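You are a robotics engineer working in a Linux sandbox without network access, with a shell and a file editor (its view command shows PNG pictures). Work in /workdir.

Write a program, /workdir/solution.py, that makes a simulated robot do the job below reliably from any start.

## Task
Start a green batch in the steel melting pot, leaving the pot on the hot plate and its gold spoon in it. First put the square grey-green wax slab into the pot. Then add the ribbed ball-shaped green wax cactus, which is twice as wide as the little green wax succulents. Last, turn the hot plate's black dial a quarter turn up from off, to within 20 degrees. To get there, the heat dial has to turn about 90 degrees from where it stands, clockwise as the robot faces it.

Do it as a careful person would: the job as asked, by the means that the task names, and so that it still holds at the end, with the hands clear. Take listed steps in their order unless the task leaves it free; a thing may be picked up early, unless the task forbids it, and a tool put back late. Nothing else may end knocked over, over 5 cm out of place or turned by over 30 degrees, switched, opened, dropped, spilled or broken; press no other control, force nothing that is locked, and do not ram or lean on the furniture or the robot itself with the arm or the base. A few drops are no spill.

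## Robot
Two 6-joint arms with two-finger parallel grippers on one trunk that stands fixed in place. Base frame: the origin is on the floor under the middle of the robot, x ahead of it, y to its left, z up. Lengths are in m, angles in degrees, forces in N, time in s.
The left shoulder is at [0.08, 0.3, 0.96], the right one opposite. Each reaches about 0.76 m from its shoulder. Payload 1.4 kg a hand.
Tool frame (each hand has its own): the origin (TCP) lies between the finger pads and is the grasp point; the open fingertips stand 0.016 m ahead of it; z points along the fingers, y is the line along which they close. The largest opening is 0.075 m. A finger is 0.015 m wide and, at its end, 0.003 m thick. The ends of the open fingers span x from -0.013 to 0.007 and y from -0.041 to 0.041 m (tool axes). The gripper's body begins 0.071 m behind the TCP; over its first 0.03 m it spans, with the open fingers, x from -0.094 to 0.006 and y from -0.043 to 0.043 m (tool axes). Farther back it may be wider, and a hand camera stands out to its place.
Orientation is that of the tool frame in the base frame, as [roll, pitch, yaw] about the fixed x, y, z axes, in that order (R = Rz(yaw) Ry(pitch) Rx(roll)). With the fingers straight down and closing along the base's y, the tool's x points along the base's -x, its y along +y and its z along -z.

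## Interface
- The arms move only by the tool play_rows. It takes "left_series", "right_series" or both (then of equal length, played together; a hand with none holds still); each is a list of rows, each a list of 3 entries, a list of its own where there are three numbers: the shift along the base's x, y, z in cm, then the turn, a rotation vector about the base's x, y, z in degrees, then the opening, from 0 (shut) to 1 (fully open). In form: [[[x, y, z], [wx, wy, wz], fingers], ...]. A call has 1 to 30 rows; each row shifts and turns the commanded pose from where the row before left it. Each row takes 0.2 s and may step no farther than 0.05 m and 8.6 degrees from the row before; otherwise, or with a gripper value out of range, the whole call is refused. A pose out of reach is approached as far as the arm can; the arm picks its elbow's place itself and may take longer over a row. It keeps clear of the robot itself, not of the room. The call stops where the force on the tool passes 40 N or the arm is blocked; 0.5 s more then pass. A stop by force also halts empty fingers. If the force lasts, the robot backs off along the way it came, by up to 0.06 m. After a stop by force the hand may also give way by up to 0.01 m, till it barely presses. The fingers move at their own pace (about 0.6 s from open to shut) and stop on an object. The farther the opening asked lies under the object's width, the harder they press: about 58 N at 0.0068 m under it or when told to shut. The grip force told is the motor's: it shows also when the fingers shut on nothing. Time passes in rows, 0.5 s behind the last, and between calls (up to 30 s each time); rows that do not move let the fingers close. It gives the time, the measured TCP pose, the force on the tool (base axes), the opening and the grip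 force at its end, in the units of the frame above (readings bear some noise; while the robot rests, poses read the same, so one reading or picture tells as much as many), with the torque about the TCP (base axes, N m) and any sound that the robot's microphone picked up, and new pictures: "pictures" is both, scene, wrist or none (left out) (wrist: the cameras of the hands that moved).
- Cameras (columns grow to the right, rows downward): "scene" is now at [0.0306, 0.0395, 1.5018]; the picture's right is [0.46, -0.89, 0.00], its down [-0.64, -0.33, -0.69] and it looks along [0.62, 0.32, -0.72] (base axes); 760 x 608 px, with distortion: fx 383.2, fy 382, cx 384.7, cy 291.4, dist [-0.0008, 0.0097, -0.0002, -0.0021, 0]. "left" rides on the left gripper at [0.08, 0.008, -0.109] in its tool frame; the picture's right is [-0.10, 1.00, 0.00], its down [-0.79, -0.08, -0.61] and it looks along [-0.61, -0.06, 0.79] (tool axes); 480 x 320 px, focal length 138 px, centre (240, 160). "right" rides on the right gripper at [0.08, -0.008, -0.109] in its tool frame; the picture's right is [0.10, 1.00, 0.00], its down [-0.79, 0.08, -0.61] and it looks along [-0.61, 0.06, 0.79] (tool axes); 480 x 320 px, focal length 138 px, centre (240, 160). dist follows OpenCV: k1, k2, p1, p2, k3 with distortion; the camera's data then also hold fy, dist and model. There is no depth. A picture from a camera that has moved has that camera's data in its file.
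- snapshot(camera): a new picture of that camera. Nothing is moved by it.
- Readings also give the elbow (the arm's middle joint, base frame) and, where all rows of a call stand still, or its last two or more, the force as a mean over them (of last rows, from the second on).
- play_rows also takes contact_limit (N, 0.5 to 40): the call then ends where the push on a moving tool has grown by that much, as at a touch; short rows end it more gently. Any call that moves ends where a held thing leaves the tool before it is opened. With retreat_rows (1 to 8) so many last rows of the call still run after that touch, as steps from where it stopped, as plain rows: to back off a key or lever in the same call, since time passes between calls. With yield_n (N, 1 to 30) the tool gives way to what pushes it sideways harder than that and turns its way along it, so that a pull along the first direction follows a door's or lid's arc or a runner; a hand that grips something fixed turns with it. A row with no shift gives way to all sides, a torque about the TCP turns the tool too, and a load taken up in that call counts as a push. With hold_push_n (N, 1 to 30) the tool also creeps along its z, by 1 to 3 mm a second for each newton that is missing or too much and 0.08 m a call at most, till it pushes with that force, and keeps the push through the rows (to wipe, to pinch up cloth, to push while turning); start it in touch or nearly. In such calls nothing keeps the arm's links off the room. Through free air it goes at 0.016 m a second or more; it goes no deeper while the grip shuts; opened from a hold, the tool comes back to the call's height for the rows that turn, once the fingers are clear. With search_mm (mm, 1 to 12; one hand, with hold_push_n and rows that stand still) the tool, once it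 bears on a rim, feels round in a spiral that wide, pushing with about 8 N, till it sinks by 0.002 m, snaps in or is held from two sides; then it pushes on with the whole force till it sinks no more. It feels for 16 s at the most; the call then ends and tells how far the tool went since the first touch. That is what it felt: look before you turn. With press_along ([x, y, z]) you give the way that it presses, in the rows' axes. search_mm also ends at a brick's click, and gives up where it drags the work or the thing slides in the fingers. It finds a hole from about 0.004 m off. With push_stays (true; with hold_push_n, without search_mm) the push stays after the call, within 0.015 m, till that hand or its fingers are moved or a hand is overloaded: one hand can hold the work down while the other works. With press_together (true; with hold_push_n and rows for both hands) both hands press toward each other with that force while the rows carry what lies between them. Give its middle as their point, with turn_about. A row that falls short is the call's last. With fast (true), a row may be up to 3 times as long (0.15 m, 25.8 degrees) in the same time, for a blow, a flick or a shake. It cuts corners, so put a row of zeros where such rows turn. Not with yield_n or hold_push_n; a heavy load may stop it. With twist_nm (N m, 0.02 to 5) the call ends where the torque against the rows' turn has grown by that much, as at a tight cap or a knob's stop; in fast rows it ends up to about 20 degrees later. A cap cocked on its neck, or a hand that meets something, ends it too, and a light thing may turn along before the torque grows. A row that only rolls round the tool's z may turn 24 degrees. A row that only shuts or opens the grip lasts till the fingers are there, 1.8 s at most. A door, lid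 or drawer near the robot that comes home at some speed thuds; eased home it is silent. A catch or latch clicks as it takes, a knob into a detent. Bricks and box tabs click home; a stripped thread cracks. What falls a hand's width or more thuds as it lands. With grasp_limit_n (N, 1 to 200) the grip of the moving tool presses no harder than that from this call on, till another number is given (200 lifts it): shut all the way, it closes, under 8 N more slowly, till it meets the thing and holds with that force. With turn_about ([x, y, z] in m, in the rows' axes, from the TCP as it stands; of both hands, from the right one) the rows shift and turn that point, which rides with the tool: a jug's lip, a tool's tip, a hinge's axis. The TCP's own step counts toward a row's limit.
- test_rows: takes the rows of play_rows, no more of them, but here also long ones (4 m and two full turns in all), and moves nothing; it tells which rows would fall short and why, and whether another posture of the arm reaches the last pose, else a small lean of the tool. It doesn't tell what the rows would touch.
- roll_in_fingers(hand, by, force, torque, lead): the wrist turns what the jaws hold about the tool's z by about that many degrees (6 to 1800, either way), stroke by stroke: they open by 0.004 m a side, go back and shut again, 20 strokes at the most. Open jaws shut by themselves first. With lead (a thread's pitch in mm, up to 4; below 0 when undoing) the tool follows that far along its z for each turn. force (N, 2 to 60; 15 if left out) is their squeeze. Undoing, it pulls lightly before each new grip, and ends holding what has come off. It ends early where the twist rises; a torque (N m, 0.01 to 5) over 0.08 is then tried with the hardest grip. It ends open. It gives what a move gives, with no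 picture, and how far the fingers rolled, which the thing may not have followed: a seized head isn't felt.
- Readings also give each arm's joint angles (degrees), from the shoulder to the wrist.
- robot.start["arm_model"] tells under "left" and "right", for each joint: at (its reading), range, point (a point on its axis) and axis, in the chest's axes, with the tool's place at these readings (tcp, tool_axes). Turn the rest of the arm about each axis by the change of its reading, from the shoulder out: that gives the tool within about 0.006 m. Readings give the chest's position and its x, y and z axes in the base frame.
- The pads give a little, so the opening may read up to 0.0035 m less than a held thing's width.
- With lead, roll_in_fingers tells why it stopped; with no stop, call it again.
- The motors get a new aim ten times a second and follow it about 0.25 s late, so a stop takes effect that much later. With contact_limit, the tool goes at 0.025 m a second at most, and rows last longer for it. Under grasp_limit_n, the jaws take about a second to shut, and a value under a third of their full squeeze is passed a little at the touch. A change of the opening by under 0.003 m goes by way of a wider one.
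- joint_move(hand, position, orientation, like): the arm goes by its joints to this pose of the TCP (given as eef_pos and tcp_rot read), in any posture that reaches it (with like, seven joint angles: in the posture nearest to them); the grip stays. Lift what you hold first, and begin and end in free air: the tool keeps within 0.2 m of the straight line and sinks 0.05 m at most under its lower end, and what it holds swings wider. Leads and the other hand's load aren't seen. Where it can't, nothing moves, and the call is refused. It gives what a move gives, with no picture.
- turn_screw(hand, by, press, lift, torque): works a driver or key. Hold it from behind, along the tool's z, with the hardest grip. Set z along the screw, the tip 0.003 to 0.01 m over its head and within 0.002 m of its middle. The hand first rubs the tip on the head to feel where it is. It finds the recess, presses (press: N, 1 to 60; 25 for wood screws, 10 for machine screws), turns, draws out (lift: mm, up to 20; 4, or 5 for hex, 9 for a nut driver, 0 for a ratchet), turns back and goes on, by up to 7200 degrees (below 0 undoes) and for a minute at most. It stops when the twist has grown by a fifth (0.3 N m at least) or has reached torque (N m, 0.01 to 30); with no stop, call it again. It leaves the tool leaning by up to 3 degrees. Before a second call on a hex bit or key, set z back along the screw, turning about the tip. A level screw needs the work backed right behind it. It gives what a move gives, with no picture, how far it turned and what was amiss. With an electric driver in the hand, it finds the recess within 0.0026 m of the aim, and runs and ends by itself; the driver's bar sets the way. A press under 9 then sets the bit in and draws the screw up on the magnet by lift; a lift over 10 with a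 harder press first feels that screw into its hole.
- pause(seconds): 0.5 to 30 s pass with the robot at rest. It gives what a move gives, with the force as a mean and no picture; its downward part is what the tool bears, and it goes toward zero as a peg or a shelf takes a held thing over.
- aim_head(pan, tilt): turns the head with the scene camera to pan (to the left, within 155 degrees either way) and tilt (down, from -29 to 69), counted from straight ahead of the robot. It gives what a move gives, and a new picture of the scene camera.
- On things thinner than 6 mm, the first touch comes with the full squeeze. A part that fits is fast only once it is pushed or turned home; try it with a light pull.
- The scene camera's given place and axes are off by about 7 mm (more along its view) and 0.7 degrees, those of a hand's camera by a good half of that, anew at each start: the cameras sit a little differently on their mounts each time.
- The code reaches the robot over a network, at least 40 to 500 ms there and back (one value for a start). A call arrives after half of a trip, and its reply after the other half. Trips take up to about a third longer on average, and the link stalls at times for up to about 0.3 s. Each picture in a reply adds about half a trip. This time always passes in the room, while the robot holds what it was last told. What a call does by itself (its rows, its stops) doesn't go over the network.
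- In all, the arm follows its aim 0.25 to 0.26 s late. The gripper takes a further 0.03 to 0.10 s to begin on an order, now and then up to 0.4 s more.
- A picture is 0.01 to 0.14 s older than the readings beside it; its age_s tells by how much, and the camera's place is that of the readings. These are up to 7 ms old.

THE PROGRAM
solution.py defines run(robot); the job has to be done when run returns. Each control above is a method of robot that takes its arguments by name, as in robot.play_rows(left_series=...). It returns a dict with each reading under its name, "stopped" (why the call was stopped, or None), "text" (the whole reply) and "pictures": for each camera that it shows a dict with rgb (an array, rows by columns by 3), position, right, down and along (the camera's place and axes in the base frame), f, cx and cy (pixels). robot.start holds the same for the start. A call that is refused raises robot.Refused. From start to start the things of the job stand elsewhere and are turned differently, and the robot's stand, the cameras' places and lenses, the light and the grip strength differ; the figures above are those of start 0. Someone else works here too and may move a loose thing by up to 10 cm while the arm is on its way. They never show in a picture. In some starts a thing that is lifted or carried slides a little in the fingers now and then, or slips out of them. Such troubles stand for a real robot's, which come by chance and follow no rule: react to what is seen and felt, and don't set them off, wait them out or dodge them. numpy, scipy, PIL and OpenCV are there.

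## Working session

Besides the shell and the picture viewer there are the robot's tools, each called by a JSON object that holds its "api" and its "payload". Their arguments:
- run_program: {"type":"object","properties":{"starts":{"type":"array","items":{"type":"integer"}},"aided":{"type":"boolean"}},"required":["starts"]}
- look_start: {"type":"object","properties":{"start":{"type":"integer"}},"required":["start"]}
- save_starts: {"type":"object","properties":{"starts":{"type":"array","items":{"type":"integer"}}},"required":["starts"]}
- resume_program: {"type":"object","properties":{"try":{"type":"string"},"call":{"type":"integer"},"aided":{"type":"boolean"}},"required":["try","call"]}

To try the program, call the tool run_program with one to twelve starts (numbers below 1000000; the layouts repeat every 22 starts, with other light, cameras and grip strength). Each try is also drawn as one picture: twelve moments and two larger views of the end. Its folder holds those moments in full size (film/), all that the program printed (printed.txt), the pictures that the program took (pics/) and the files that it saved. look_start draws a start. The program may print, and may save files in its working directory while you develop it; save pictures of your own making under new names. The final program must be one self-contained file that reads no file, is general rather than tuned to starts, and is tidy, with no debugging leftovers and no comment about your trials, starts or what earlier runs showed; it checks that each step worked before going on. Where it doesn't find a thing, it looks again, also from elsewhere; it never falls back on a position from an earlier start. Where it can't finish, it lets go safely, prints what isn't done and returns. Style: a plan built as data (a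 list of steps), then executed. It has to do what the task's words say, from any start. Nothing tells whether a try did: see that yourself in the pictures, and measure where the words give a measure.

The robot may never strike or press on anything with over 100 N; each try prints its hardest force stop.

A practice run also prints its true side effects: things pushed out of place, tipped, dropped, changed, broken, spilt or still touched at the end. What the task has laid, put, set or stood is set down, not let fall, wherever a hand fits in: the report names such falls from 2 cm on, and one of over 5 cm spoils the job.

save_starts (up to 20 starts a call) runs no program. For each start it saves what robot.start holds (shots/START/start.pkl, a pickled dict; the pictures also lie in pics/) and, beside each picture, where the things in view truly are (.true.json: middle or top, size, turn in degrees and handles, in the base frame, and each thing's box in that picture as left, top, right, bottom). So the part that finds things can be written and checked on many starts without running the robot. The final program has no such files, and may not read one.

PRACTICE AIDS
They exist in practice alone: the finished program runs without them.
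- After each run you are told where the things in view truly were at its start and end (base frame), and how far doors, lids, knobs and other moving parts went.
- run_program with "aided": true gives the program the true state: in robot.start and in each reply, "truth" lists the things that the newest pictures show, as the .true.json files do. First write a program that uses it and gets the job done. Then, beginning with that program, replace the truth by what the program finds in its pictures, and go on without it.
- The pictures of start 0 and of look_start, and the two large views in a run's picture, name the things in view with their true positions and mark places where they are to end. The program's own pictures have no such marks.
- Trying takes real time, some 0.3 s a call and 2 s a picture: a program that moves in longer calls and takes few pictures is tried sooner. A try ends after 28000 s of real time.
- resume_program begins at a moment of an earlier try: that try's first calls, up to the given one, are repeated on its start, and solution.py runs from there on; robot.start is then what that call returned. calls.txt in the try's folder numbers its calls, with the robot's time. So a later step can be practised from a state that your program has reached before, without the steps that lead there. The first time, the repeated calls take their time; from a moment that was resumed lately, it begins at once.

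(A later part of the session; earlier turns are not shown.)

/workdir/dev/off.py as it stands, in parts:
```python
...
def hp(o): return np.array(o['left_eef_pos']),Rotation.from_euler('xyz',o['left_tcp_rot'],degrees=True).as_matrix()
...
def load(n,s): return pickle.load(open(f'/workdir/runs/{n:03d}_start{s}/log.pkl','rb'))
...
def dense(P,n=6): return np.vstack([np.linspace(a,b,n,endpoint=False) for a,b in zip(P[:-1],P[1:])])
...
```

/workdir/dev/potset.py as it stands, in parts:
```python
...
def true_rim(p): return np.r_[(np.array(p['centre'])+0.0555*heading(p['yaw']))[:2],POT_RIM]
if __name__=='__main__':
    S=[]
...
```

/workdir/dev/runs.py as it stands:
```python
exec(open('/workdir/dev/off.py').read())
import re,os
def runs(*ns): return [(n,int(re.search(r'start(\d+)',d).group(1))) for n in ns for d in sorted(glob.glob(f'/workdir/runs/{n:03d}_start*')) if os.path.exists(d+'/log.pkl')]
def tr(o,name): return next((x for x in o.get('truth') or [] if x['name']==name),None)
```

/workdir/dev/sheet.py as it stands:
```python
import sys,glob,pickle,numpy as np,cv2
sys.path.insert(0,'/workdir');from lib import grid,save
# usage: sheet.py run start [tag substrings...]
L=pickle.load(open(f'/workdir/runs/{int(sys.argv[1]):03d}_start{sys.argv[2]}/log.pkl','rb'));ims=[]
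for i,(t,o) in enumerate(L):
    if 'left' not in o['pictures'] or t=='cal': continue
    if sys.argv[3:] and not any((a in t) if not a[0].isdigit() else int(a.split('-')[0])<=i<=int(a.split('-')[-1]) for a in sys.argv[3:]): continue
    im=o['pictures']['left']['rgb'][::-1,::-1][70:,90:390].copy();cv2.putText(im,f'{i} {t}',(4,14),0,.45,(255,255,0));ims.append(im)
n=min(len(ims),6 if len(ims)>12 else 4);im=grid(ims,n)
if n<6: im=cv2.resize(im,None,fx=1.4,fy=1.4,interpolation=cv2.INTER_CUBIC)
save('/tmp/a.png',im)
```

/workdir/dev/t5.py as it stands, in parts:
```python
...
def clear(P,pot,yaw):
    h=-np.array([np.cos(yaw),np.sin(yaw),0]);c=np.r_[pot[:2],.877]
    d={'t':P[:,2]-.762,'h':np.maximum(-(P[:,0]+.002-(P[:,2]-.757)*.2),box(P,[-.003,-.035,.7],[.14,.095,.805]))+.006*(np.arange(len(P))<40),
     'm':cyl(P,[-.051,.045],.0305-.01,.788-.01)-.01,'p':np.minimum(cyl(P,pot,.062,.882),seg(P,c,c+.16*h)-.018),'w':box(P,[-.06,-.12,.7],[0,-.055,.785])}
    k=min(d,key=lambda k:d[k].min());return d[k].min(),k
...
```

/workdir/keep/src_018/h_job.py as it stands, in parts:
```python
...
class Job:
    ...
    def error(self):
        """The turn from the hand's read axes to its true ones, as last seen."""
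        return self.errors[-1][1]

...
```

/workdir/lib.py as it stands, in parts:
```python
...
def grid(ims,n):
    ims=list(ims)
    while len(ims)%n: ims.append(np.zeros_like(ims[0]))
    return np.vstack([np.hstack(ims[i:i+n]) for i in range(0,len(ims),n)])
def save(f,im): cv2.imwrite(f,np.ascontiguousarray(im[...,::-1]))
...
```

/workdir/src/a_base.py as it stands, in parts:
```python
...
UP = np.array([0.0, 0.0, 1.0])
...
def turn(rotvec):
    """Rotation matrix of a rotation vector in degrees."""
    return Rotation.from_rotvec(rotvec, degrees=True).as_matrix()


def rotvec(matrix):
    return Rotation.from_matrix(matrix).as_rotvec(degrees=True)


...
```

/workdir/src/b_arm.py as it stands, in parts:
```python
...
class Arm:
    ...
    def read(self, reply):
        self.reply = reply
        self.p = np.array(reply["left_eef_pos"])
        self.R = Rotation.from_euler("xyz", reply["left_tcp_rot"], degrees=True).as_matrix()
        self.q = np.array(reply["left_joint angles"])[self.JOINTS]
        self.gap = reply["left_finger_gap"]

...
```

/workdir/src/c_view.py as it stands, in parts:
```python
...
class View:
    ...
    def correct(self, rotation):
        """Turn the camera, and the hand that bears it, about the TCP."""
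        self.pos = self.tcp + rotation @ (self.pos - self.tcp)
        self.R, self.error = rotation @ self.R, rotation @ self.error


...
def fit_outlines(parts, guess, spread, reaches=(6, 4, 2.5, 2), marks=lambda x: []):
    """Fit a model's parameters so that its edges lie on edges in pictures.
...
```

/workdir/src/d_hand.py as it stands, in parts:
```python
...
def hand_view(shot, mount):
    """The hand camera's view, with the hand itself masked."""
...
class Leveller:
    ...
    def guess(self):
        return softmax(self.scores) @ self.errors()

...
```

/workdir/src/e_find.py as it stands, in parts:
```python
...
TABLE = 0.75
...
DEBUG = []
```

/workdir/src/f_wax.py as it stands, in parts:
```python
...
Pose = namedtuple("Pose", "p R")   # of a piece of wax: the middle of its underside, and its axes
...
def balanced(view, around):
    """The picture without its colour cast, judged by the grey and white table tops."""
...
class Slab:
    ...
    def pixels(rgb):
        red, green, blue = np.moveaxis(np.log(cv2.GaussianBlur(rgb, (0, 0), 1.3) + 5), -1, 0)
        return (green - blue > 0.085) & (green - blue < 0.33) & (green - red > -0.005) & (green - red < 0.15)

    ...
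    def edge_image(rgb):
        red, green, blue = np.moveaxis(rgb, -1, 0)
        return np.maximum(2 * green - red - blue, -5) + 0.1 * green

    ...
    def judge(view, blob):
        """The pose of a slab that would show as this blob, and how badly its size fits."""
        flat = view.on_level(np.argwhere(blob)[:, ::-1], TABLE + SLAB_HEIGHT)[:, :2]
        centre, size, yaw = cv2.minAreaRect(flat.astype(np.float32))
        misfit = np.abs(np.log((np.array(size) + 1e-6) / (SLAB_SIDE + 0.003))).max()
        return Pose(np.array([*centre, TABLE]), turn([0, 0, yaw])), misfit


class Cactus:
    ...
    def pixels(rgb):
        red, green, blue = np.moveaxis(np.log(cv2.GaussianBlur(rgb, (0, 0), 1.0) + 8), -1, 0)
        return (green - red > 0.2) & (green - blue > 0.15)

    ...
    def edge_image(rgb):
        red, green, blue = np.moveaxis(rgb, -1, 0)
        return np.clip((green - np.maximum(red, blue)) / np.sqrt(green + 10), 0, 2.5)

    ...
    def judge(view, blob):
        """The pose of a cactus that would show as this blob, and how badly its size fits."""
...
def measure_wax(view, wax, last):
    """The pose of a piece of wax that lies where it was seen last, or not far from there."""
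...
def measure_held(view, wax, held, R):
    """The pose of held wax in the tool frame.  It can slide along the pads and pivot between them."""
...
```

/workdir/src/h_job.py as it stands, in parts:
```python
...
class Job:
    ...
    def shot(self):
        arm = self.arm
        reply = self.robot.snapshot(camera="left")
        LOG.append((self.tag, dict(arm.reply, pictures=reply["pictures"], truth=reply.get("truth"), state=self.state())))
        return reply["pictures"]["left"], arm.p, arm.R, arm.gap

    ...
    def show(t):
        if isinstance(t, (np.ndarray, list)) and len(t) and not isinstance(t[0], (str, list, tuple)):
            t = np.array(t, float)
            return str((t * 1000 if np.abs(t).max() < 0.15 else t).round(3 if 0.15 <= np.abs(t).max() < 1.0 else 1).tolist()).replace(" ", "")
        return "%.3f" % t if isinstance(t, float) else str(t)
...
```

```bash
cd /workdir && python dev/sheet.py 20 691161 pick open shut lifted bottom released && python - <<'E'
exec(open('/workdir/dev/runs.py').read())
L=load(20,691161)
o=[o for t,o in L if t=='scene'][0]
im=o['pictures']['scene']['rgb']
save('/tmp/b.png',cv2.resize(im[60:400,130:620],None,fx=2.2,fy=2.2,interpolation=cv2.INTER_CUBIC))
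E
cat runs/020_start691161/calls.txt | awk '{print}' | cut -c1-140 | sed -n '1,60p'
```

```text
1 1.2 s play_rows
2 5.4 s play_rows
3 6.9 s play_rows
4 7.0 s snapshot
5 8.3 s play_rows
6 8.4 s snapshot
7 9.9 s aim_head
8 15.8 s play_rows
9 15.9 s snapshot
10 18.1 s play_rows
11 18.1 s snapshot
12 20.5 s play_rows
13 20.5 s snapshot
14 21.9 s play_rows
15 24.7 s play_rows
16 26.5 s play_rows
17 26.6 s snapshot
18 28.5 s play_rows
19 28.5 s snapshot
20 30.5 s play_rows
21 31.5 s play_rows
22 32.4 s play_rows
23 33.4 s play_rows
24 33.4 s snapshot
25 34.2 s play_rows
26 36.2 s play_rows
27 37.7 s play_rows
28 37.8 s snapshot
29 39.0 s play_rows
30 40.7 s play_rows
31 40.8 s snapshot
32 42.3 s play_rows
33 45.5 s play_rows
34 45.5 s snapshot
35 50.7 s play_rows
36 51.8 s play_rows
37 52.7 s play_rows
38 53.7 s play_rows
39 53.7 s snapshot
40 56.0 s play_rows
41 57.0 s play_rows
42 58.7 s play_rows
43 60.1 s play_rows
44 60.1 s snapshot
45 61.3 s play_rows
46 62.5 s play_rows
47 62.5 s snapshot
48 64.7 s play_rows
49 66.1 s play_rows
50 66.2 s snapshot
51 68.0 s play_rows
52 72.0 s play_rows
53 73.7 s play_rows
54 73.8 s snapshot
55 76.2 s play_rows
56 76.3 s snapshot
57 78.5 s play_rows
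58 78.6 s snapshot
59 79.3 s play_rows
60 81.5 s play_rows
```

View /tmp/a.png

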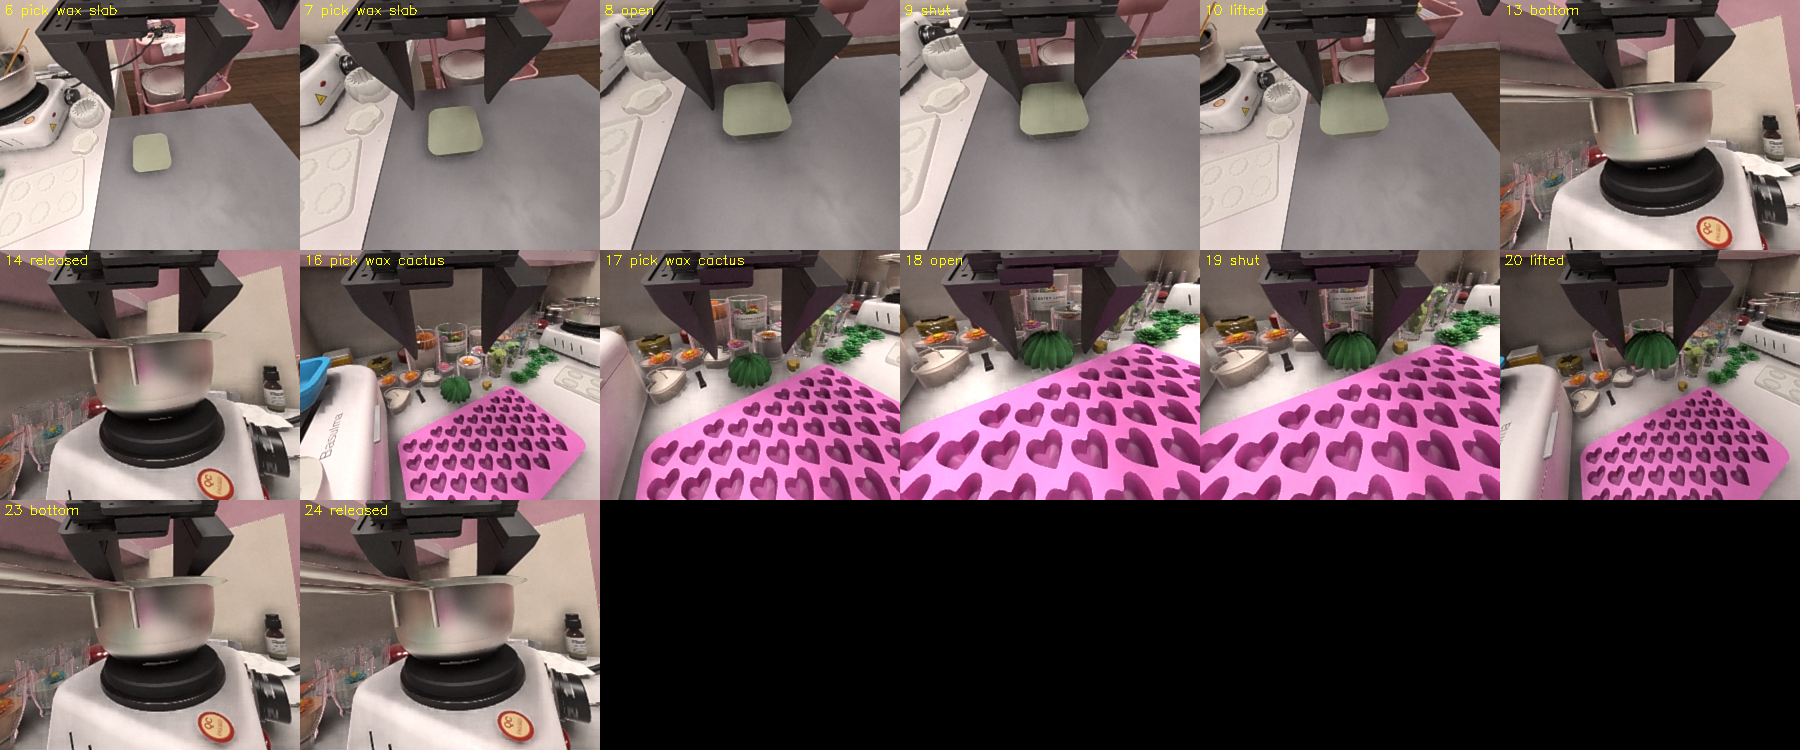

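View /tmp/b.png

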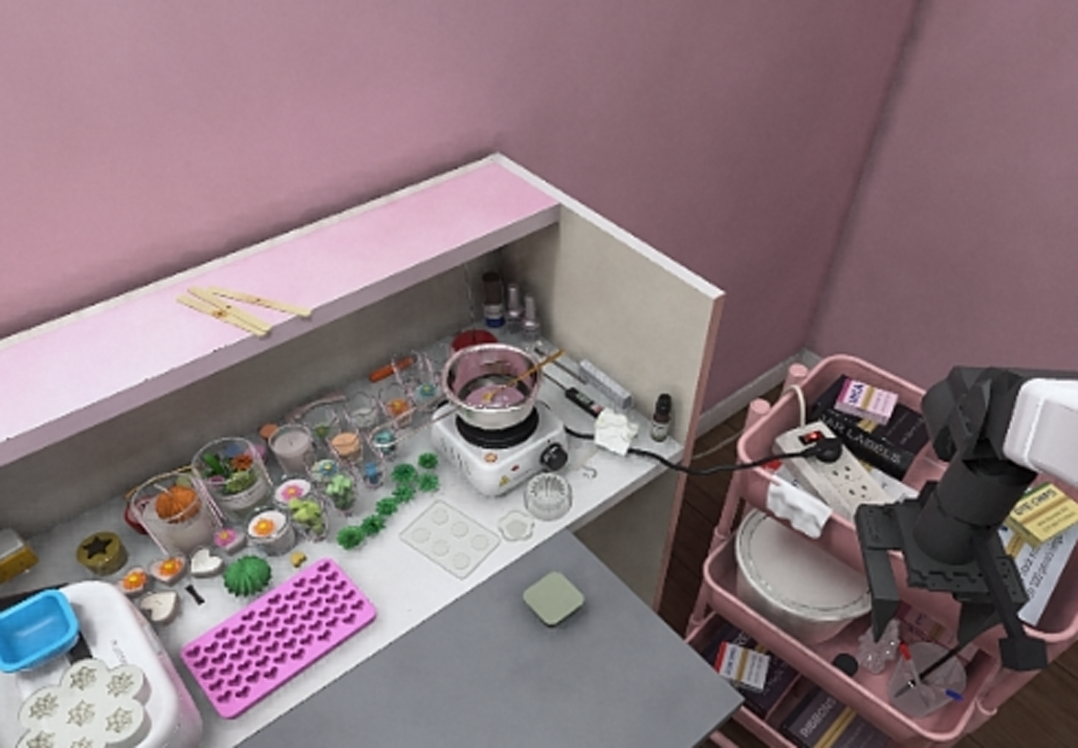

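```bash
cd /workdir && cat > dev/opencheck.py <<'E'
exec(open('/workdir/dev/runs.py').read())
rng=np.random.default_rng(0)
out={Slab:[],Cactus:[]};hold={Slab:[],Cactus:[]}
for n,s in runs(19,20):
    L=load(n,s)
    for i,(t,o) in enumerate(L):
        if 'state' not in o or t=='cal': continue
        S=o['state']
        if t=='open':
            wax=Slab if 'slab' in L[i-1][0] else Cactus
            v=hand_view(shot(o),S['mount']);v.correct(S['error']);last=Pose(*S['places'][wax.name]);DEBUG.clear()
            p=measure_wax(v,wax,last);R=v.error@hp(o)[1]
            out[wax].append((s,None if p is None else (R.T@(p.p-last.p)*1e3).round(0),DEBUG[-1][:2]))
        if t=='down 0.040':
            wax=Slab if 'slab' in S['wax'] else Cactus
            v=hand_view(shot(o),S['mount']);v.correct(S['error']);R=v.error@hp(o)[1];h=Pose(*S['held'])
            ref=measure_held(v,wax,h,R);row=[]
            for d in ([0,0,.005],[0,0,.010],[0,0,.015],[.005,0,.005],[.01,0,.007],[.015,0,0]):
                m=measure_held(v,wax,Pose(h.p-d,h.R),R)
                c=lambda h:h.p+h.R[:,2]*wax.height/2
                row.append(-1 if m is None or ref is None else np.linalg.norm(c(m)-c(ref))*1e3)
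            hold[wax].append(row)
for w in out:
    print(w.name)
    for r in out[w]: print('  ',*r)
    print(np.array(hold[w]).round(0).T)
E
python dev/opencheck.py
```

```text
wax slab
   1002 [ 0. -0.  0.] (1.0, 0.99)
   1005 [ 0. -1. -0.] (1.0, 0.99)
   1008 [ 0. -1.  1.] (1.0, 0.99)
   1009 [-1. -1.  0.] (1.0, 0.99)
   1010 [ 0. -1. -0.] (1.0, 1.0)
   1011 [0. 1. 1.] (1.0, 0.99)
   1012 [0. 0. 0.] (1.0, 0.99)
   1014 [-1. -2. -0.] (1.0, 0.99)
   100475 [-0. -1.  0.] (0.99, 1.0)
   100477 [-0. -2.  0.] (0.99, 0.99)
   100478 [-0. -0.  0.] (1.0, 0.99)
   17105 [ 0. -0. -0.] (1.0, 0.99)
   17107 [ 0. -0. -0.] (1.0, 0.99)
   17108 [-0. -1. -0.] (1.0, 1.0)
   440027 [ 0. -0.  1.] (1.0, 1.0)
   440028 [-1.  0.  1.] (1.0, 1.0)
   440029 [-0. -1. -0.] (1.0, 0.99)
   691160 [ 0. -1. -0.] (1.0, 0.98)
   691161 [-0. -2. -0.] (1.0, 0.99)
   691162 [-1. -0.  0.] (0.93, 0.98)
[[ 3.  5.  5.  1.  3.  1.  6.  2.  1.  3.  3.  1.  6.  1. 17.  5.  3.  1.  6.  6.]
 [ 6. 12.  7.  3.  8.  5.  7.  5.  4.  6.  3.  3.  4.  4. 17.  8.  5.  4.  9.  9.]
 [ 9. 14. 10.  9. 11. 10. 10.  7.  6.  8.  9. 13. 11. 11. 22.  9.  9.  6. 10. 13.]
 [ 2.  3.  4.  1.  2.  1.  5.  2.  1.  2.  3.  1.  4.  0. 16.  4.  3.  1.  2.  5.]
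 [-1. -1.  4.  1.  4.  6. -1.  7.  2.  5. -1.  2.  5. 15. 15. 10.  4.  2.  2. -1.]
 [13.  7.  2.  1. -1. -1. 10. 17.  1. 10. -1.  0.  9. 14. 18. 15.  1.  7.  7. 12.]]
wax cactus
   1002 [-0. -1.  0.] (0.61, 0.88)
   1005 None (0.5, 0.88)
   1008 [ 1. -4. -2.] (0.54, 0.88)
   1009 None (0.47, 0.91)
   1010 [ 1. -0. -2.] (0.53, 0.89)
   1011 None (0.47, 0.89)
   1012 None (0.5, 0.88)
   1014 None (0.49, 0.91)
   100475 None (0.44, 0.88)
   100477 [-0. -0. -0.] (0.53, 0.88)
   100478 None (0.49, 0.9)
   17105 [-1. -3. -0.] (0.55, 0.87)
   17107 [-0. -2. -0.] (0.54, 0.89)
   17108 [-1. -2.  2.] (0.59, 0.91)
   440027 [ 0. -0. -1.] (0.6, 0.89)
   440028 [-0. -1.  0.] (0.55, 0.89)
   440029 None (0.47, 0.88)
   691160 [-2. -1.  3.] (0.57, 0.89)
   691161 None (0.48, 0.89)
   691162 [ 2.  1. -4.] (0.52, 0.82)
[[ 1.  1.  1.  0.  1.  1.  1.  1.  1.  0.  1.  1.  1.  1.  1.  1.  1.  1.  1.  1.]
 [ 2.  2.  2.  1.  1.  1.  2.  1.  2.  1.  1.  2.  2.  4.  1.  2.  2.  2.  3.  3.]
 [ 3.  3.  2.  1.  3.  2.  2.  2.  2.  2.  2.  4.  3.  5.  3.  3.  2.  3.  4.  4.]
 [ 1.  0.  1.  0.  0.  0.  1.  0.  1.  0.  0.  1.  1.  1.  1.  1.  1.  1.  1.  1.]
 [ 1.  0.  1.  0.  1.  1.  1.  1.  1.  0.  1.  1.  1.  1.  1.  1.  1.  1.  2.  1.]
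 [ 1.  1.  1.  0.  1.  0.  1.  1.  1.  0.  0.  1.  1.  1.  1.  1.  1.  1.  1. 15.]]
```

```bash
cd /workdir && cat > dev/heldcheck.py <<'E'
exec(open('/workdir/dev/runs.py').read())
import time
def measure_held2(view, wax, held, R):
    image = wax.edge_image(balanced(view, view.tcp * [1, 1, 0] + TABLE * UP))
    def fitted(slide):
        def moved(x):
            return Pose(turn(x[3:]) @ held.p + x[:3], turn(x[3:]) @ held.R)
        def outline(x):
            pose = moved(x)
            return view.tcp + (pose.p + wax.outline @ pose.R.T) @ R.T
        fit = fit_outlines([(view, image, outline, None)], np.r_[slide,0,0,0], SP, (9, 6, 4, 2.5, 2))
        return moved(fit.x), fit.agreement - 6*np.linalg.norm(slide)
    pose, merit = max((fitted(s) for s in [(0,0,0),(0,0,.01),(.01,0,.007),(.015,0,0)]), key=lambda f:f[1])
    return pose if merit > 0.4 else None
SP=[0.006, 0.001, 0.004, 1, 4, 2]
hold={}
for n,s in runs(20):
    L=load(n,s)
    for i,(t,o) in enumerate(L):
        if 'state' not in o or t=='cal': continue
        S=o['state']
        if t in('down 0.040','lifted') or t.startswith('over'):
            wax=Slab if 'slab' in S['wax'] else Cactus
            v=hand_view(shot(o),S['mount']);v.correct(S['error']);R=v.error@hp(o)[1];h=Pose(*S['held'])
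            ref=measure_held(v,wax,h,R) or h;row=[]
            for d in ([0,0,0],[0,0,.005],[0,0,.010],[0,0,.015],[.01,0,.007],[.015,0,0]):
                m=measure_held2(v,wax,Pose(h.p-d,h.R),R)
                c=lambda h:h.p+h.R[:,2]*wax.height/2
                row.append(-1 if m is None or ref is None else np.linalg.norm(c(m)-c(ref))*1e3)
            hold.setdefault((wax.name,t),[]).append(row)
for w in hold:
    print(w)
    print(np.array(hold[w]).round(0).T)
E
time python dev/heldcheck.py
cat > dev/heldshow.py <<'E'
exec(open('/workdir/dev/runs.py').read())
ims=[]
for n,s in runs(20)[:6]:
    L=load(n,s)
    for i,(t,o) in enumerate(L):
        if 'state' not in o or t=='cal': continue
        S=o['state']
        if (t in('down 0.040','lifted') or t.startswith('over')) and 'slab' in S['wax']:
            wax=Slab
            v=hand_view(shot(o),S['mount']);v.correct(S['error']);R=v.error@hp(o)[1];h=Pose(*S['held'])
            m=measure_held(v,wax,h,R) or h
            f=lambda h:v.tcp+(h.p+wax.outline@h.R.T)@R.T
            ims.append(show(v,[dense(f(m),3)],half=55,k=2.6,txt=f'{s} {t[:4]} {(m.p*1e3).round(0)} {rotvec(m.R@turn([180,0,0]).T)[1]:.0f}'))
save('/tmp/a.png',grid(ims,6))
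E
python dev/heldshow.py
```

```text
('wax slab', 'lifted')
[[0. 0. 0. 0. 0. 0. 0. 0. 0. 0. 0. 0.]
 [0. 0. 0. 0. 0. 0. 0. 0. 0. 0. 0. 0.]
 [0. 0. 0. 0. 0. 0. 1. 0. 0. 0. 0. 1.]
 [0. 0. 0. 0. 1. 1. 1. 0. 0. 0. 0. 1.]
 [0. 0. 0. 0. 0. 0. 0. 0. 0. 0. 0. 0.]
 [0. 0. 1. 0. 0. 0. 0. 0. 0. 0. 0. 1.]]
('wax slab', 'over wax slab')
[[ 5.  0.  0.  0.  0.  0.  0.  0.  0.  0.  0.  0.]
 [ 3.  3.  1.  1.  2.  1.  1.  1.  0.  0.  1.  4.]
 [ 7.  7.  2.  0.  8.  0.  0.  1.  0.  2.  8.  5.]
 [11.  9.  2. 13. 12.  9.  5.  1.  0.  3.  6.  4.]
 [ 5.  2.  1.  0.  2.  2.  0.  0.  1.  6.  0.  1.]
 [ 4.  2.  2.  1.  2.  3.  4.  1.  2.  6.  0.  5.]]
('wax slab', 'down 0.040')
[[ 0.  0.  0.  0.  0.  0.  0.  8.  0.  6.  0.  0.]
 [ 1.  3.  3.  1.  2.  1. 17.  5.  3.  1.  1.  6.]
 [ 4.  6.  3.  3.  0.  0. 17.  8.  5.  4.  9.  9.]
 [ 1.  8.  3.  1. 11.  1. 22.  9.  3.  6. 10.  6.]
 [ 2.  3.  3.  2.  2.  1. 14.  6.  4.  4.  0.  2.]
 [ 1.  4.  0.  0.  3.  0. 18.  7.  1.  5.  2.  6.]]
('wax cactus', 'lifted')
[[ 0.  0.  0.  0.  0.  0.  0.  0.  0.  0.  0.  0.]
 [ 2.  1.  1.  1.  1.  2.  1.  2.  2.  1.  1.  2.]
 [ 3.  2.  2.  2.  2.  3.  2.  3.  6.  2.  2.  0.]
 [20.  1. 20.  4.  1. 23. 20.  1. 23.  1. 21. 22.]
 [ 1.  1.  2.  1.  2.  1.  1.  2.  1.  1.  2. 10.]
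 [ 1.  1.  3.  2.  3.  2.  2.  2.  2.  1.  2.  3.]]
('wax cactus', 'over wax cactus')
[[0. 0. 0. 0. 0. 0. 0. 1. 0. 0. 0. 0.]
 [0. 1. 1. 2. 1. 1. 1. 1. 1. 1. 1. 1.]
 [1. 1. 0. 3. 2. 2. 2. 2. 2. 2. 1. 2.]
 [1. 2. 2. 2. 3. 3. 3. 3. 2. 3. 2. 3.]
 [0. 0. 1. 1. 1. 1. 1. 1. 1. 2. 1. 2.]
 [1. 1. 1. 1. 1. 1. 1. 1. 2. 1. 3. 1.]]
('wax cactus', 'down 0.040')
[[0. 0. 0. 0. 0. 0. 0. 0. 0. 0. 0. 0.]
 [1. 0. 1. 1. 1. 1. 1. 1. 1. 1. 1. 1.]
 [2. 1. 1. 2. 2. 4. 1. 2. 2. 2. 3. 3.]
 [2. 0. 2. 4. 1. 5. 3. 3. 2. 1. 1. 3.]
 [1. 0. 1. 1. 1. 1. 1. 1. 1. 1. 2. 1.]
 [1. 0. 0. 1. 1. 1. 1. 1. 1. 1. 1. 3.]]
real	2m1.606s
user	2m1.481s
sys	0m0.224s
```

View /tmp/a.png

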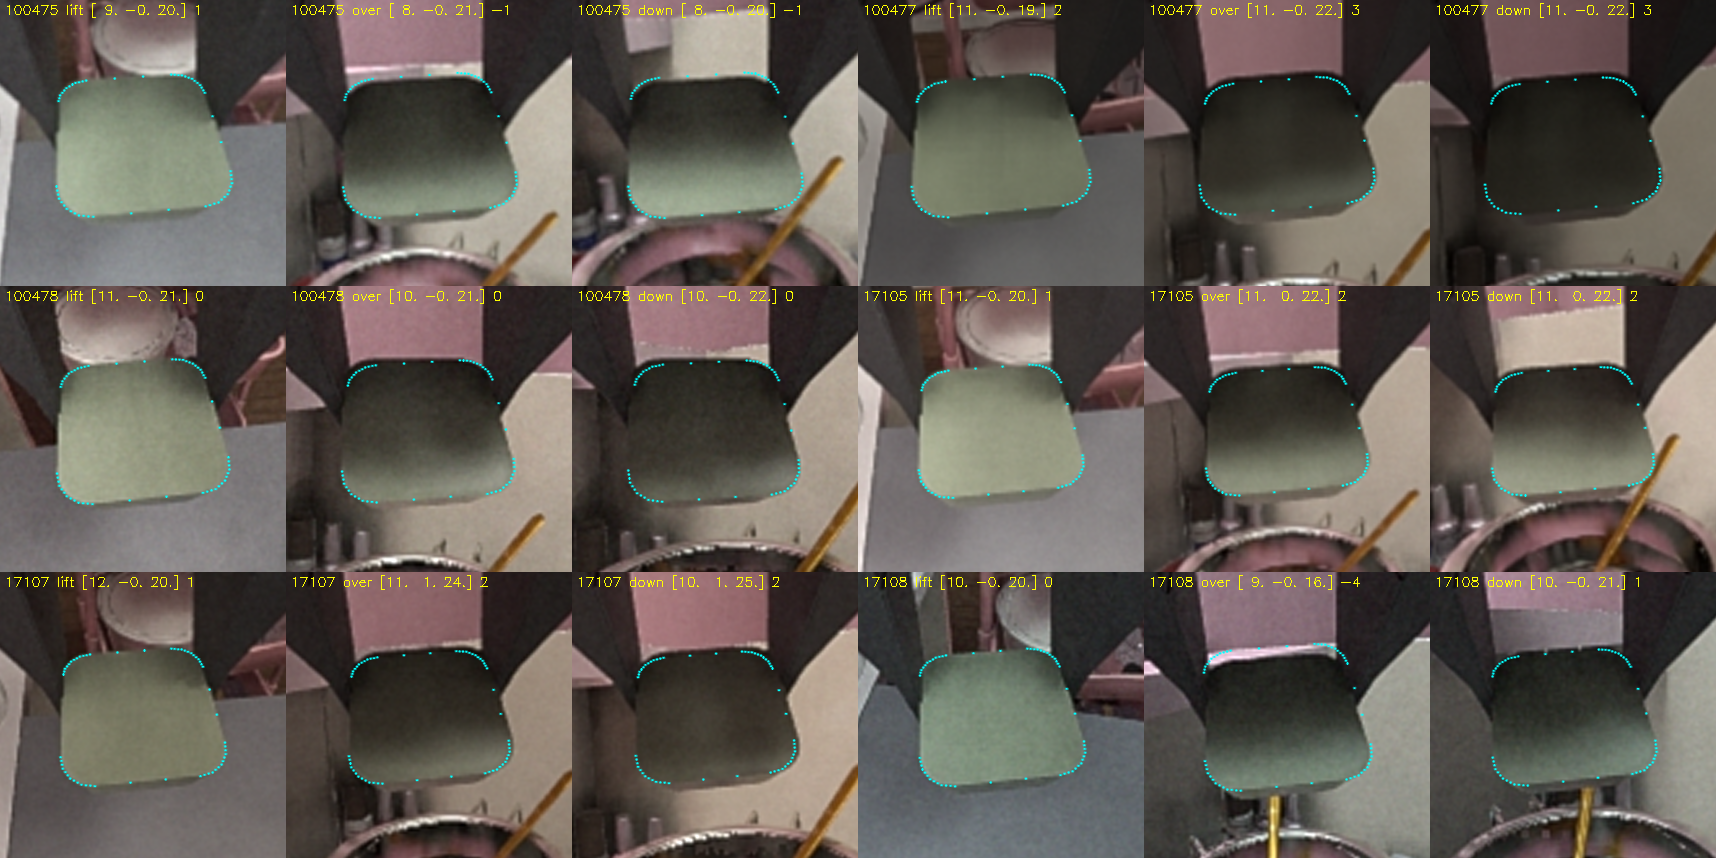

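```bash
cd /workdir && cat > dev/heldcheck.py <<'E'
exec(open('/workdir/dev/runs.py').read())
import time
data=[]
for n,s in runs(19,20):
    L=load(n,s);ref=None
    for i,(t,o) in enumerate(L):
        if 'state' not in o or t=='cal': continue
        S=o['state']
        if (t in('down 0.040','lifted') or t.startswith('over')) and 'slab' in S['wax']:
            v=hand_view(shot(o),S['mount']);v.correct(S['error']);R=v.error@hp(o)[1];h=Pose(*S['held'])
            if t=='lifted': ref=measure_held(v,Slab,h,R)
            data.append((s,t,v,R,ref,balanced(v,v.tcp*[1,1,0]+TABLE*UP)))
def chroma(rgb,k=10,lo=-.03,hi=.2,sg=1.0):
    red, green, blue = np.moveaxis(np.log(cv2.GaussianBlur(rgb,(0,0),sg)+k), -1, 0)
    return np.clip(2*green-red-blue,lo,hi)
def gr(rgb,k=10,lo=-.1,hi=.05,sg=1.0):
    red, green, blue = np.moveaxis(np.log(cv2.GaussianBlur(rgb,(0,0),sg)+k), -1, 0)
    return np.clip(green-red,lo,hi)
if __name__=='__main__':
    ims=[]
    for s,t,v,R,ref,rgb in data:
        if t.startswith('down') and len(ims)<48:
            for im in (v.rgb*1.5,(chroma(rgb)+.03)[...,None].repeat(3,2)*1100,(gr(rgb)+.1)[...,None].repeat(3,2)*1600):
                ims.append(show(v,[v.tcp+(ref.p+Slab.outline[::5]@ref.R.T)@R.T],half=55,k=1.8,img=im,txt=str(s)))
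    save('/tmp/a.png',grid(ims,9))
E
python dev/heldcheck.py
```

```text
(no output)
```

View /tmp/a.png

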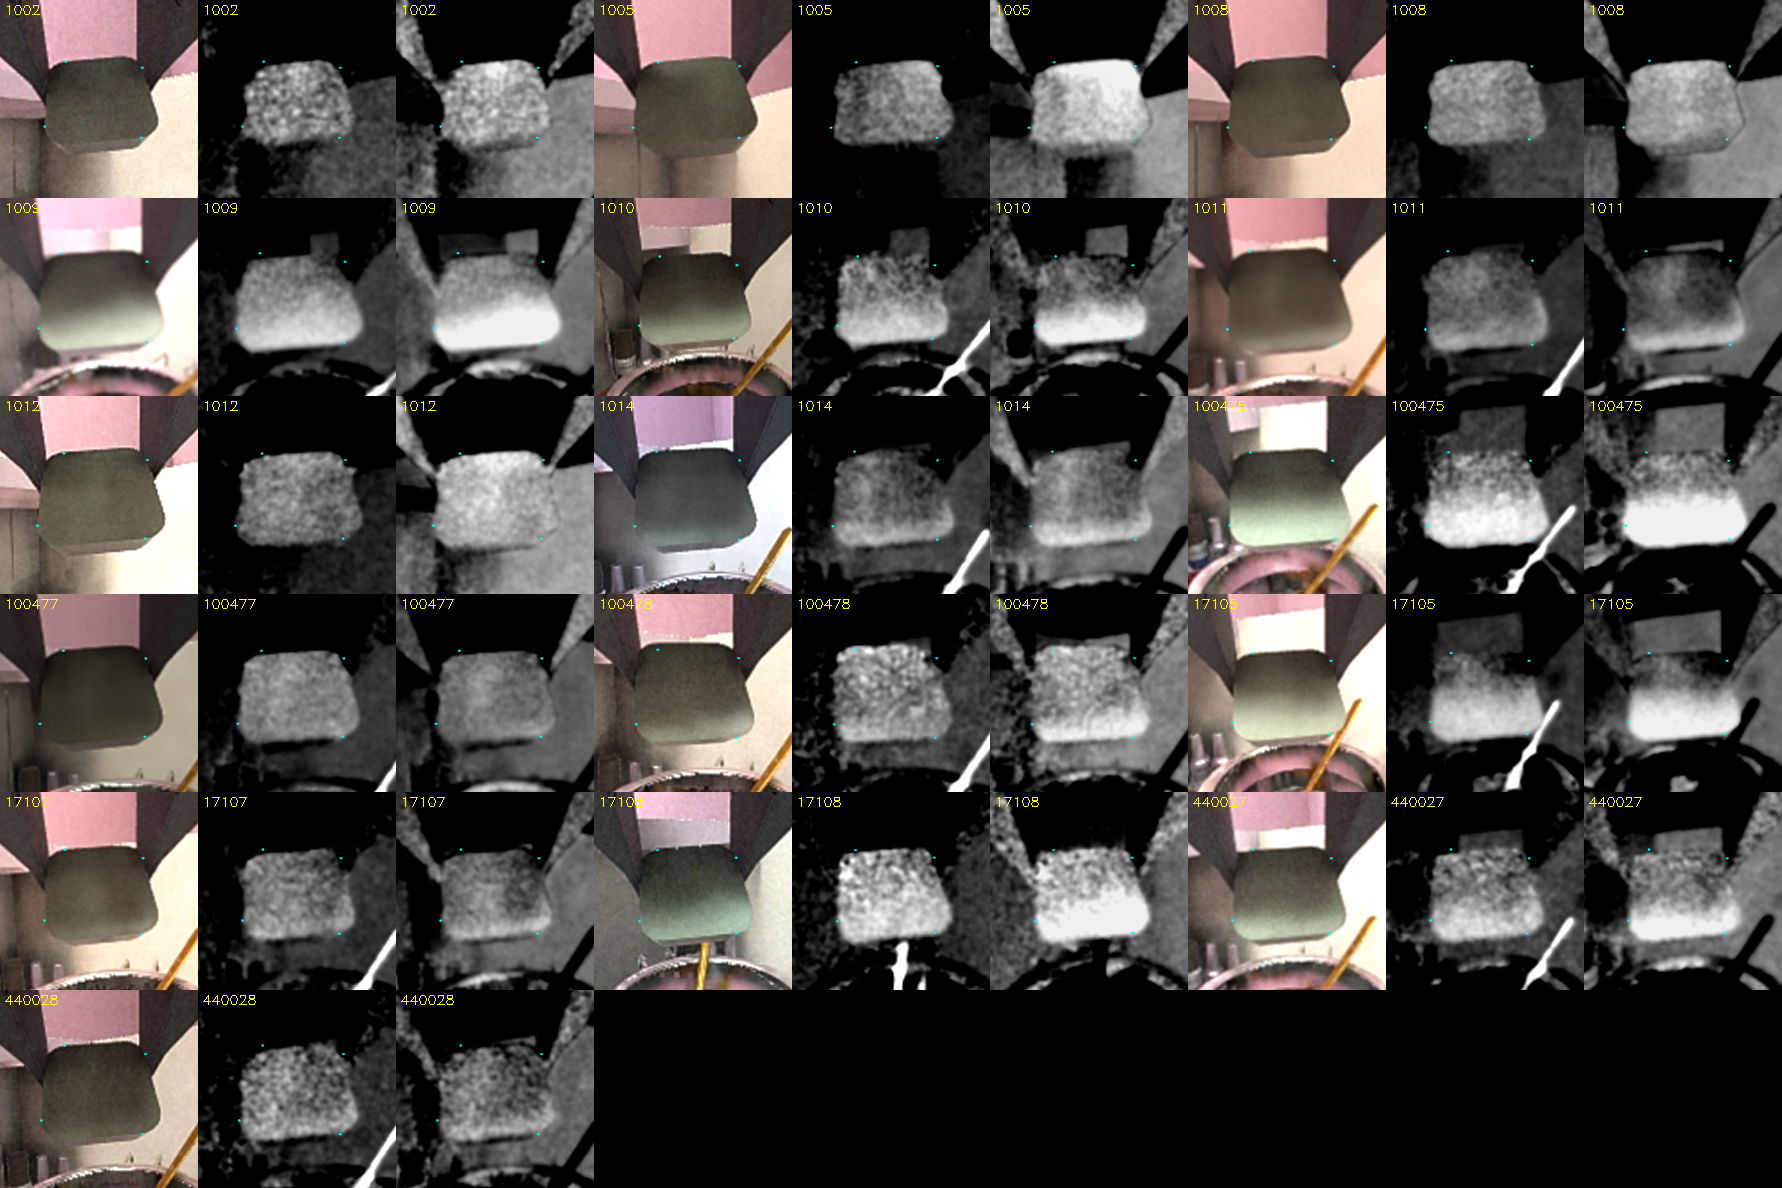

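```bash
cd /workdir && cat > dev/held2.py <<'E'
__name__='x'
exec(open('/workdir/dev/heldcheck.py').read())
def mh(view,image,held,R,SP,reaches):
    wax=Slab
    def moved(x): return Pose(turn(x[3:]) @ held.p + x[:3], turn(x[3:]) @ held.R)
    def outline(x):
        pose = moved(x); return view.tcp + (pose.p + wax.outline @ pose.R.T) @ R.T
    fit = fit_outlines([(view, image, outline, None)], np.zeros(6), SP, reaches)
    return moved(fit.x),fit.agreement
c=lambda h:h.p+h.R[:,2]*Slab.height/2
def sq(rgb):
    red, green, blue = np.moveaxis(cv2.GaussianBlur(rgb,(0,0),.8), -1, 0)
    return np.clip((2*green-red-blue)/(green+20),0,.2)
V={'now':lambda r:Slab.edge_image(r),'chroma':lambda r:chroma(r),'chroma0':lambda r:chroma(r,lo=0.0,sg=.8),'sq':sq}
for name,f in V.items():
  for SP,re in (([0.006, 0.001, 0.004, 1, 4, 2],(9,6,4,2.5,2)),):
    E=[];A=[]
    for s,t,v,R,ref,rgb in data:
        if t=='lifted' or s%2: continue
        im=f(rgb);row=[]
        for d in ([0,0,0],[0,0,.010],[.01,0,.007]):
            m,a=mh(v,im,Pose(ref.p-d,ref.R),R,SP,re);row.append((c(m)-c(ref))*1e3);A.append(a)
        E.append(row)
    E=np.array(E);print(name,'mean',E.mean(0).round(1).tolist(),'sd',E.std(0).round(1).tolist(),'max',np.linalg.norm(E,axis=2).max(0).round(1),'agree',np.percentile(A,[0,10,50]).round(2))
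E
time python dev/held2.py
```

```text
now mean [[0.5, -0.2, 0.7], [2.7, -0.7, -3.8], [-4.7, -0.4, -5.5]] sd [[1.4, 0.5, 2.1], [1.8, 0.6, 2.8], [4.2, 0.4, 4.9]] max [ 5.2  9.6 17.9] agree [0.25 0.36 0.65]
chroma mean [[0.2, 0.0, 2.6], [0.8, 0.2, 1.5], [-9.0, 0.1, -4.2]] sd [[1.1, 0.4, 1.2], [1.2, 0.4, 1.1], [3.7, 0.4, 4.0]] max [ 4.9  3.9 16.7] agree [0.29 0.38 0.79]
chroma0 mean [[0.0, -0.1, 2.8], [0.2, 0.0, 2.0], [-11.2, 0.0, -6.1]] sd [[1.2, 0.4, 1.3], [0.9, 0.3, 1.3], [2.7, 0.3, 2.8]] max [ 5.2  4.2 17.5] agree [0.34 0.44 0.73]
sq mean [[0.0, -0.1, 2.8], [0.2, 0.0, 2.0], [-10.3, 0.0, -5.7]] sd [[1.1, 0.3, 1.4], [0.9, 0.3, 1.3], [2.7, 0.3, 3.2]] max [ 5.3  4.4 17.5] agree [0.32 0.43 0.7 ]
real	0m17.529s
user	0m17.412s
sys	0m0.308s
```

```bash
cd /workdir && cat > dev/held3.py <<'E'
src=open('/workdir/dev/held2.py').read()
exec(src[:src.index('for name,f in V')])
V={'chroma':lambda r:chroma(r,lo=-.05),'chroma-.1':lambda r:chroma(r,lo=-.1),'mix':lambda r:chroma(r,lo=-.05)*60+Slab.edge_image(r)*.3}
for name,f in V.items():
  for SP,re in (([0.006, 0.001, 0.004, 1, 4, 2],(16,12,7,4,2.5)),([0.006, 0.001, 0.004, 1, 4, 2],(20,14,9,5,3))):
    E=[];A=[]
    for s,t,v,R,ref,rgb in data:
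        if s%2: continue
        im=f(rgb);row=[]
        for d in ([0,0,0],[0,0,.010],[.01,0,.007]):
            m,a=mh(v,im,Pose(ref.p-d,ref.R),R,SP,re);row.append((c(m)-c(ref))*1e3);A.append(a)
        E.append(row)
    E=np.array(E);print(name,re,'mean',E.mean(0).round(1).tolist(),'sd',E.std(0).round(1).tolist(),'max',np.linalg.norm(E,axis=2).max(0).round(1),'agree',np.percentile(A,[0,10,50]).round(2))
E
time python dev/held3.py
```

```text
chroma (16, 12, 7, 4, 2.5) mean [[0.5, 0.1, 1.3], [0.9, 0.2, 0.7], [0.6, 0.2, 1.0]] sd [[0.9, 0.3, 1.8], [1.0, 0.3, 1.6], [0.8, 0.3, 1.7]] max [4.6 4.1 4.3] agree [0.63 0.7  0.9 ]
chroma (20, 14, 9, 5, 3) mean [[0.5, 0.1, 1.4], [0.8, 0.2, 0.8], [0.6, 0.2, 1.1]] sd [[0.9, 0.3, 1.9], [1.0, 0.3, 1.6], [0.9, 0.3, 1.7]] max [4.9 4.2 4.5] agree [0.62 0.68 0.9 ]
chroma-.1 (16, 12, 7, 4, 2.5) mean [[0.4, 0.2, 0.9], [0.9, 0.2, 0.2], [0.6, 0.2, 0.6]] sd [[1.0, 0.3, 1.7], [1.1, 0.3, 1.5], [1.0, 0.3, 1.6]] max [4.1 4.1 3.8] agree [0.64 0.71 0.9 ]
chroma-.1 (20, 14, 9, 5, 3) mean [[0.4, 0.2, 0.9], [0.8, 0.2, 0.3], [0.6, 0.2, 0.7]] sd [[1.0, 0.3, 1.7], [1.0, 0.3, 1.5], [1.0, 0.3, 1.6]] max [4.2 3.8 3.9] agree [0.64 0.71 0.9 ]
mix (16, 12, 7, 4, 2.5) mean [[-0.1, 0.1, 1.7], [0.9, -0.0, 0.1], [0.2, 0.1, 1.1]] sd [[0.9, 0.3, 1.8], [1.5, 0.4, 1.8], [0.8, 0.3, 1.5]] max [4.9 7.3 4.1] agree [0.54 0.64 0.87]
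mix (20, 14, 9, 5, 3) mean [[-0.0, 0.1, 1.7], [0.7, 0.0, 0.4], [0.2, 0.1, 1.2]] sd [[0.7, 0.3, 2.0], [1.3, 0.4, 1.6], [0.9, 0.3, 1.5]] max [5.1 6.4 4.2] agree [0.56 0.62 0.87]
real	0m28.070s
user	0m28.005s
sys	0m0.252s
```

```bash
cd /workdir && cat > dev/held4.py <<'E'
exec(open('/workdir/dev/runs.py').read())
data=[]
for n,s in runs(20):
    L=load(n,s);ref=None
    for i,(t,o) in enumerate(L):
        if 'state' not in o or t=='cal': continue
        S=o['state']
        if (t in('down 0.040','lifted') or t.startswith('over')) and 'cactus' in S['wax']:
            v=hand_view(shot(o),S['mount']);v.correct(S['error']);R=v.error@hp(o)[1];h=Pose(*S['held'])
            ref=measure_held(v,Cactus,h,R)
            data.append((s,t,v,R,ref,h,balanced(v,v.tcp*[1,1,0]+TABLE*UP)))
def chroma(rgb,k=10,lo=-.03,hi=.2,sg=1.0):
    red, green, blue = np.moveaxis(np.log(cv2.GaussianBlur(rgb,(0,0),sg)+k), -1, 0)
    return np.clip(2*green-red-blue,lo,hi)
def mh(view,image,held,R,SP,reaches):
    wax=Cactus
    def moved(x): return Pose(turn(x[3:]) @ held.p + x[:3], turn(x[3:]) @ held.R)
    def outline(x):
        pose = moved(x); return view.tcp + (pose.p + wax.outline @ pose.R.T) @ R.T
    fit = fit_outlines([(view, image, outline, None)], np.zeros(6), SP, reaches)
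    return moved(fit.x),fit.agreement
c=lambda h:h.p+h.R[:,2]*Cactus.height/2
V={'now':lambda r:Cactus.edge_image(r),'chroma.2':lambda r:chroma(r,lo=-.1),'chroma.6':lambda r:chroma(r,lo=-.1,hi=.6)}
for name,f in V.items():
  for SP,re in (([0.006, 0.001, 0.004, 1, 4, 2],(16,12,7,4,2.5)),):
    E=[];A=[]
    for s,t,v,R,ref,h,rgb in data:
        im=f(rgb);row=[]
        for d in ([0,0,0],[0,0,.010],[.01,0,.007]):
            m,a=mh(v,im,Pose(h.p-d,h.R),R,SP,re);row.append((c(m)-c(ref or h))*1e3);A.append(a)
        E.append(row)
    E=np.array(E);print(name,re,'mean',E.mean(0).round(1).tolist(),'sd',E.std(0).round(1).tolist(),'max',np.linalg.norm(E,axis=2).max(0).round(1),'agree',np.percentile(A,[0,10,50]).round(2))
E
time python dev/held4.py
cat > dev/falsecactus.py <<'E'
exec(open('/workdir/dev/runs.py').read())
def fitted(view,wax,guess,rgb,tol):
    image=wax.edge_image(rgb)
    fit = fit_outlines([(view, image, lambda x: guess.p + x[:3] + wax.outline @ (turn(x[3] * UP) @ guess.R).T, None)],
                       np.zeros(4), [0.02, 0.02, 0.02, 10], (8, 6, 4, 2.5, 2))
    pose = Pose(guess.p + fit.x[:3], turn(fit.x[3] * UP) @ guess.R)
    m=view.mask(pose.p + wax.outline @ pose.R.T);shown = m > view.hidden
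    px=wax.pixels(rgb)
    ring=view.mask(pose.p+(wax.outline-.012*UP)*1.35@pose.R.T+.012*UP)>np.maximum(view.hidden,cv2.dilate(m,np.ones((5,5))))
    return fit.agreement,np.sum(px & shown) / max(shown.sum(), 1),np.sum(px&ring)/max(ring.sum(),1),pose.p[2]-TABLE,pose
T=[];F=[]
for n,s in runs(19,20):
    L=load(n,s)
    for i,(t,o) in enumerate(L):
        if t not in('pick wax cactus','open') or 'cactus' not in L[i-(t=='open')][0]: continue
        S=o['state'];v=hand_view(shot(o),S['mount']);v.correct(S['error']);last=Pose(*S['places']['wax cactus']);rgb=balanced(v,last.p)
        T.append(fitted(v,Cactus,last,rgb,1)[:4])
        mask = cv2.morphologyEx(Cactus.pixels(rgb).astype(np.uint8), cv2.MORPH_CLOSE, np.ones((3, 3)))
        mask = cv2.morphologyEx(mask & (1 - v.hidden), cv2.MORPH_OPEN, np.ones((3, 3)))
        count, labels, stats, centres = cv2.connectedComponentsWithStats(mask)
        for k in range(1,count):
            if stats[k,4]<50: continue
            pose,mis=Cactus.judge(v,labels==k)
            if .05<np.linalg.norm(pose.p-last.p)<.3 and mis<.8: F.append((mis,)+fitted(v,Cactus,pose,rgb,1)[:4])
print('true',np.percentile(T,[0,10,50,90,100],axis=0).round(2))
F=np.array(F);print(len(F));print(F[np.argsort(F[:,0])][:25].round(2))
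E
time python dev/falsecactus.py
```

```text
now (16, 12, 7, 4, 2.5) mean [[-0.0, -0.1, 0.0], [1.1, 0.1, -1.6], [0.4, -0.0, -0.6]] sd [[0.1, 0.1, 0.2], [0.4, 0.2, 0.6], [0.2, 0.2, 0.3]] max [1.1 5.  1.5] agree [0.52 0.59 0.72]
chroma.2 (16, 12, 7, 4, 2.5) mean [[2.9, 0.2, -4.4], [4.0, 0.3, -6.0], [3.3, 0.2, -5.0]] sd [[0.7, 0.4, 0.8], [0.7, 0.4, 0.8], [0.7, 0.4, 0.9]] max [7.6 9.4 8.2] agree [0.53 0.59 0.76]
chroma.6 (16, 12, 7, 4, 2.5) mean [[0.1, 0.0, -0.5], [1.3, 0.2, -2.2], [0.6, 0.0, -1.2]] sd [[0.4, 0.2, 0.6], [0.5, 0.2, 0.7], [0.4, 0.3, 0.6]] max [2.7 5.1 3.8] agree [0.61 0.67 0.76]
true [[ 0.    0.01  0.   -0.01]
 [ 0.49  0.85  0.   -0.01]
 [ 0.68  0.88  0.   -0.  ]
 [ 0.84  0.89  0.    0.01]
 [ 0.85  0.91  0.1   0.01]]
64
[[ 0.02  0.57  0.84  0.3  -0.  ]
 [ 0.07  0.5   0.85  0.3  -0.  ]
 [ 0.07  0.41  0.54  0.    0.02]
 [ 0.09  0.49  0.81  0.17  0.  ]
 [ 0.09  0.4   0.8   0.12  0.01]
 [ 0.11  0.45  0.69  0.17  0.01]
 [ 0.11  0.45  0.84  0.23 -0.  ]
 [ 0.11  0.5   0.84  0.28  0.  ]
 [ 0.13  0.48  0.84  0.25 -0.  ]
 [ 0.14  0.48  0.8   0.13  0.  ]
 [ 0.15  0.39  0.85  0.19 -0.01]
 [ 0.15  0.38  0.81  0.15 -0.01]
 [ 0.15  0.47  0.8   0.14  0.  ]
 [ 0.15  0.44  0.76  0.17 -0.  ]
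 [ 0.15  0.32  0.59  0.07  0.02]
 [ 0.15  0.52  0.51  0.    0.01]
 [ 0.15  0.37  0.59  0.08  0.02]
 [ 0.16  0.81  0.82  0.    0.01]
 [ 0.16  0.43  0.82  0.2  -0.01]
 [ 0.17  0.36  0.78  0.14 -0.  ]
 [ 0.18  0.4   0.57  0.01  0.01]
 [ 0.18  0.44  0.62  0.11  0.01]
 [ 0.18  0.36  0.79  0.18 -0.  ]
 [ 0.18  0.41  0.81  0.22 -0.01]
 [ 0.19  0.38  0.8   0.1   0.  ]]
real	0m21.650s
user	0m21.584s
sys	0m0.232s

real	0m11.440s
user	0m11.384s
sys	0m0.224s
```

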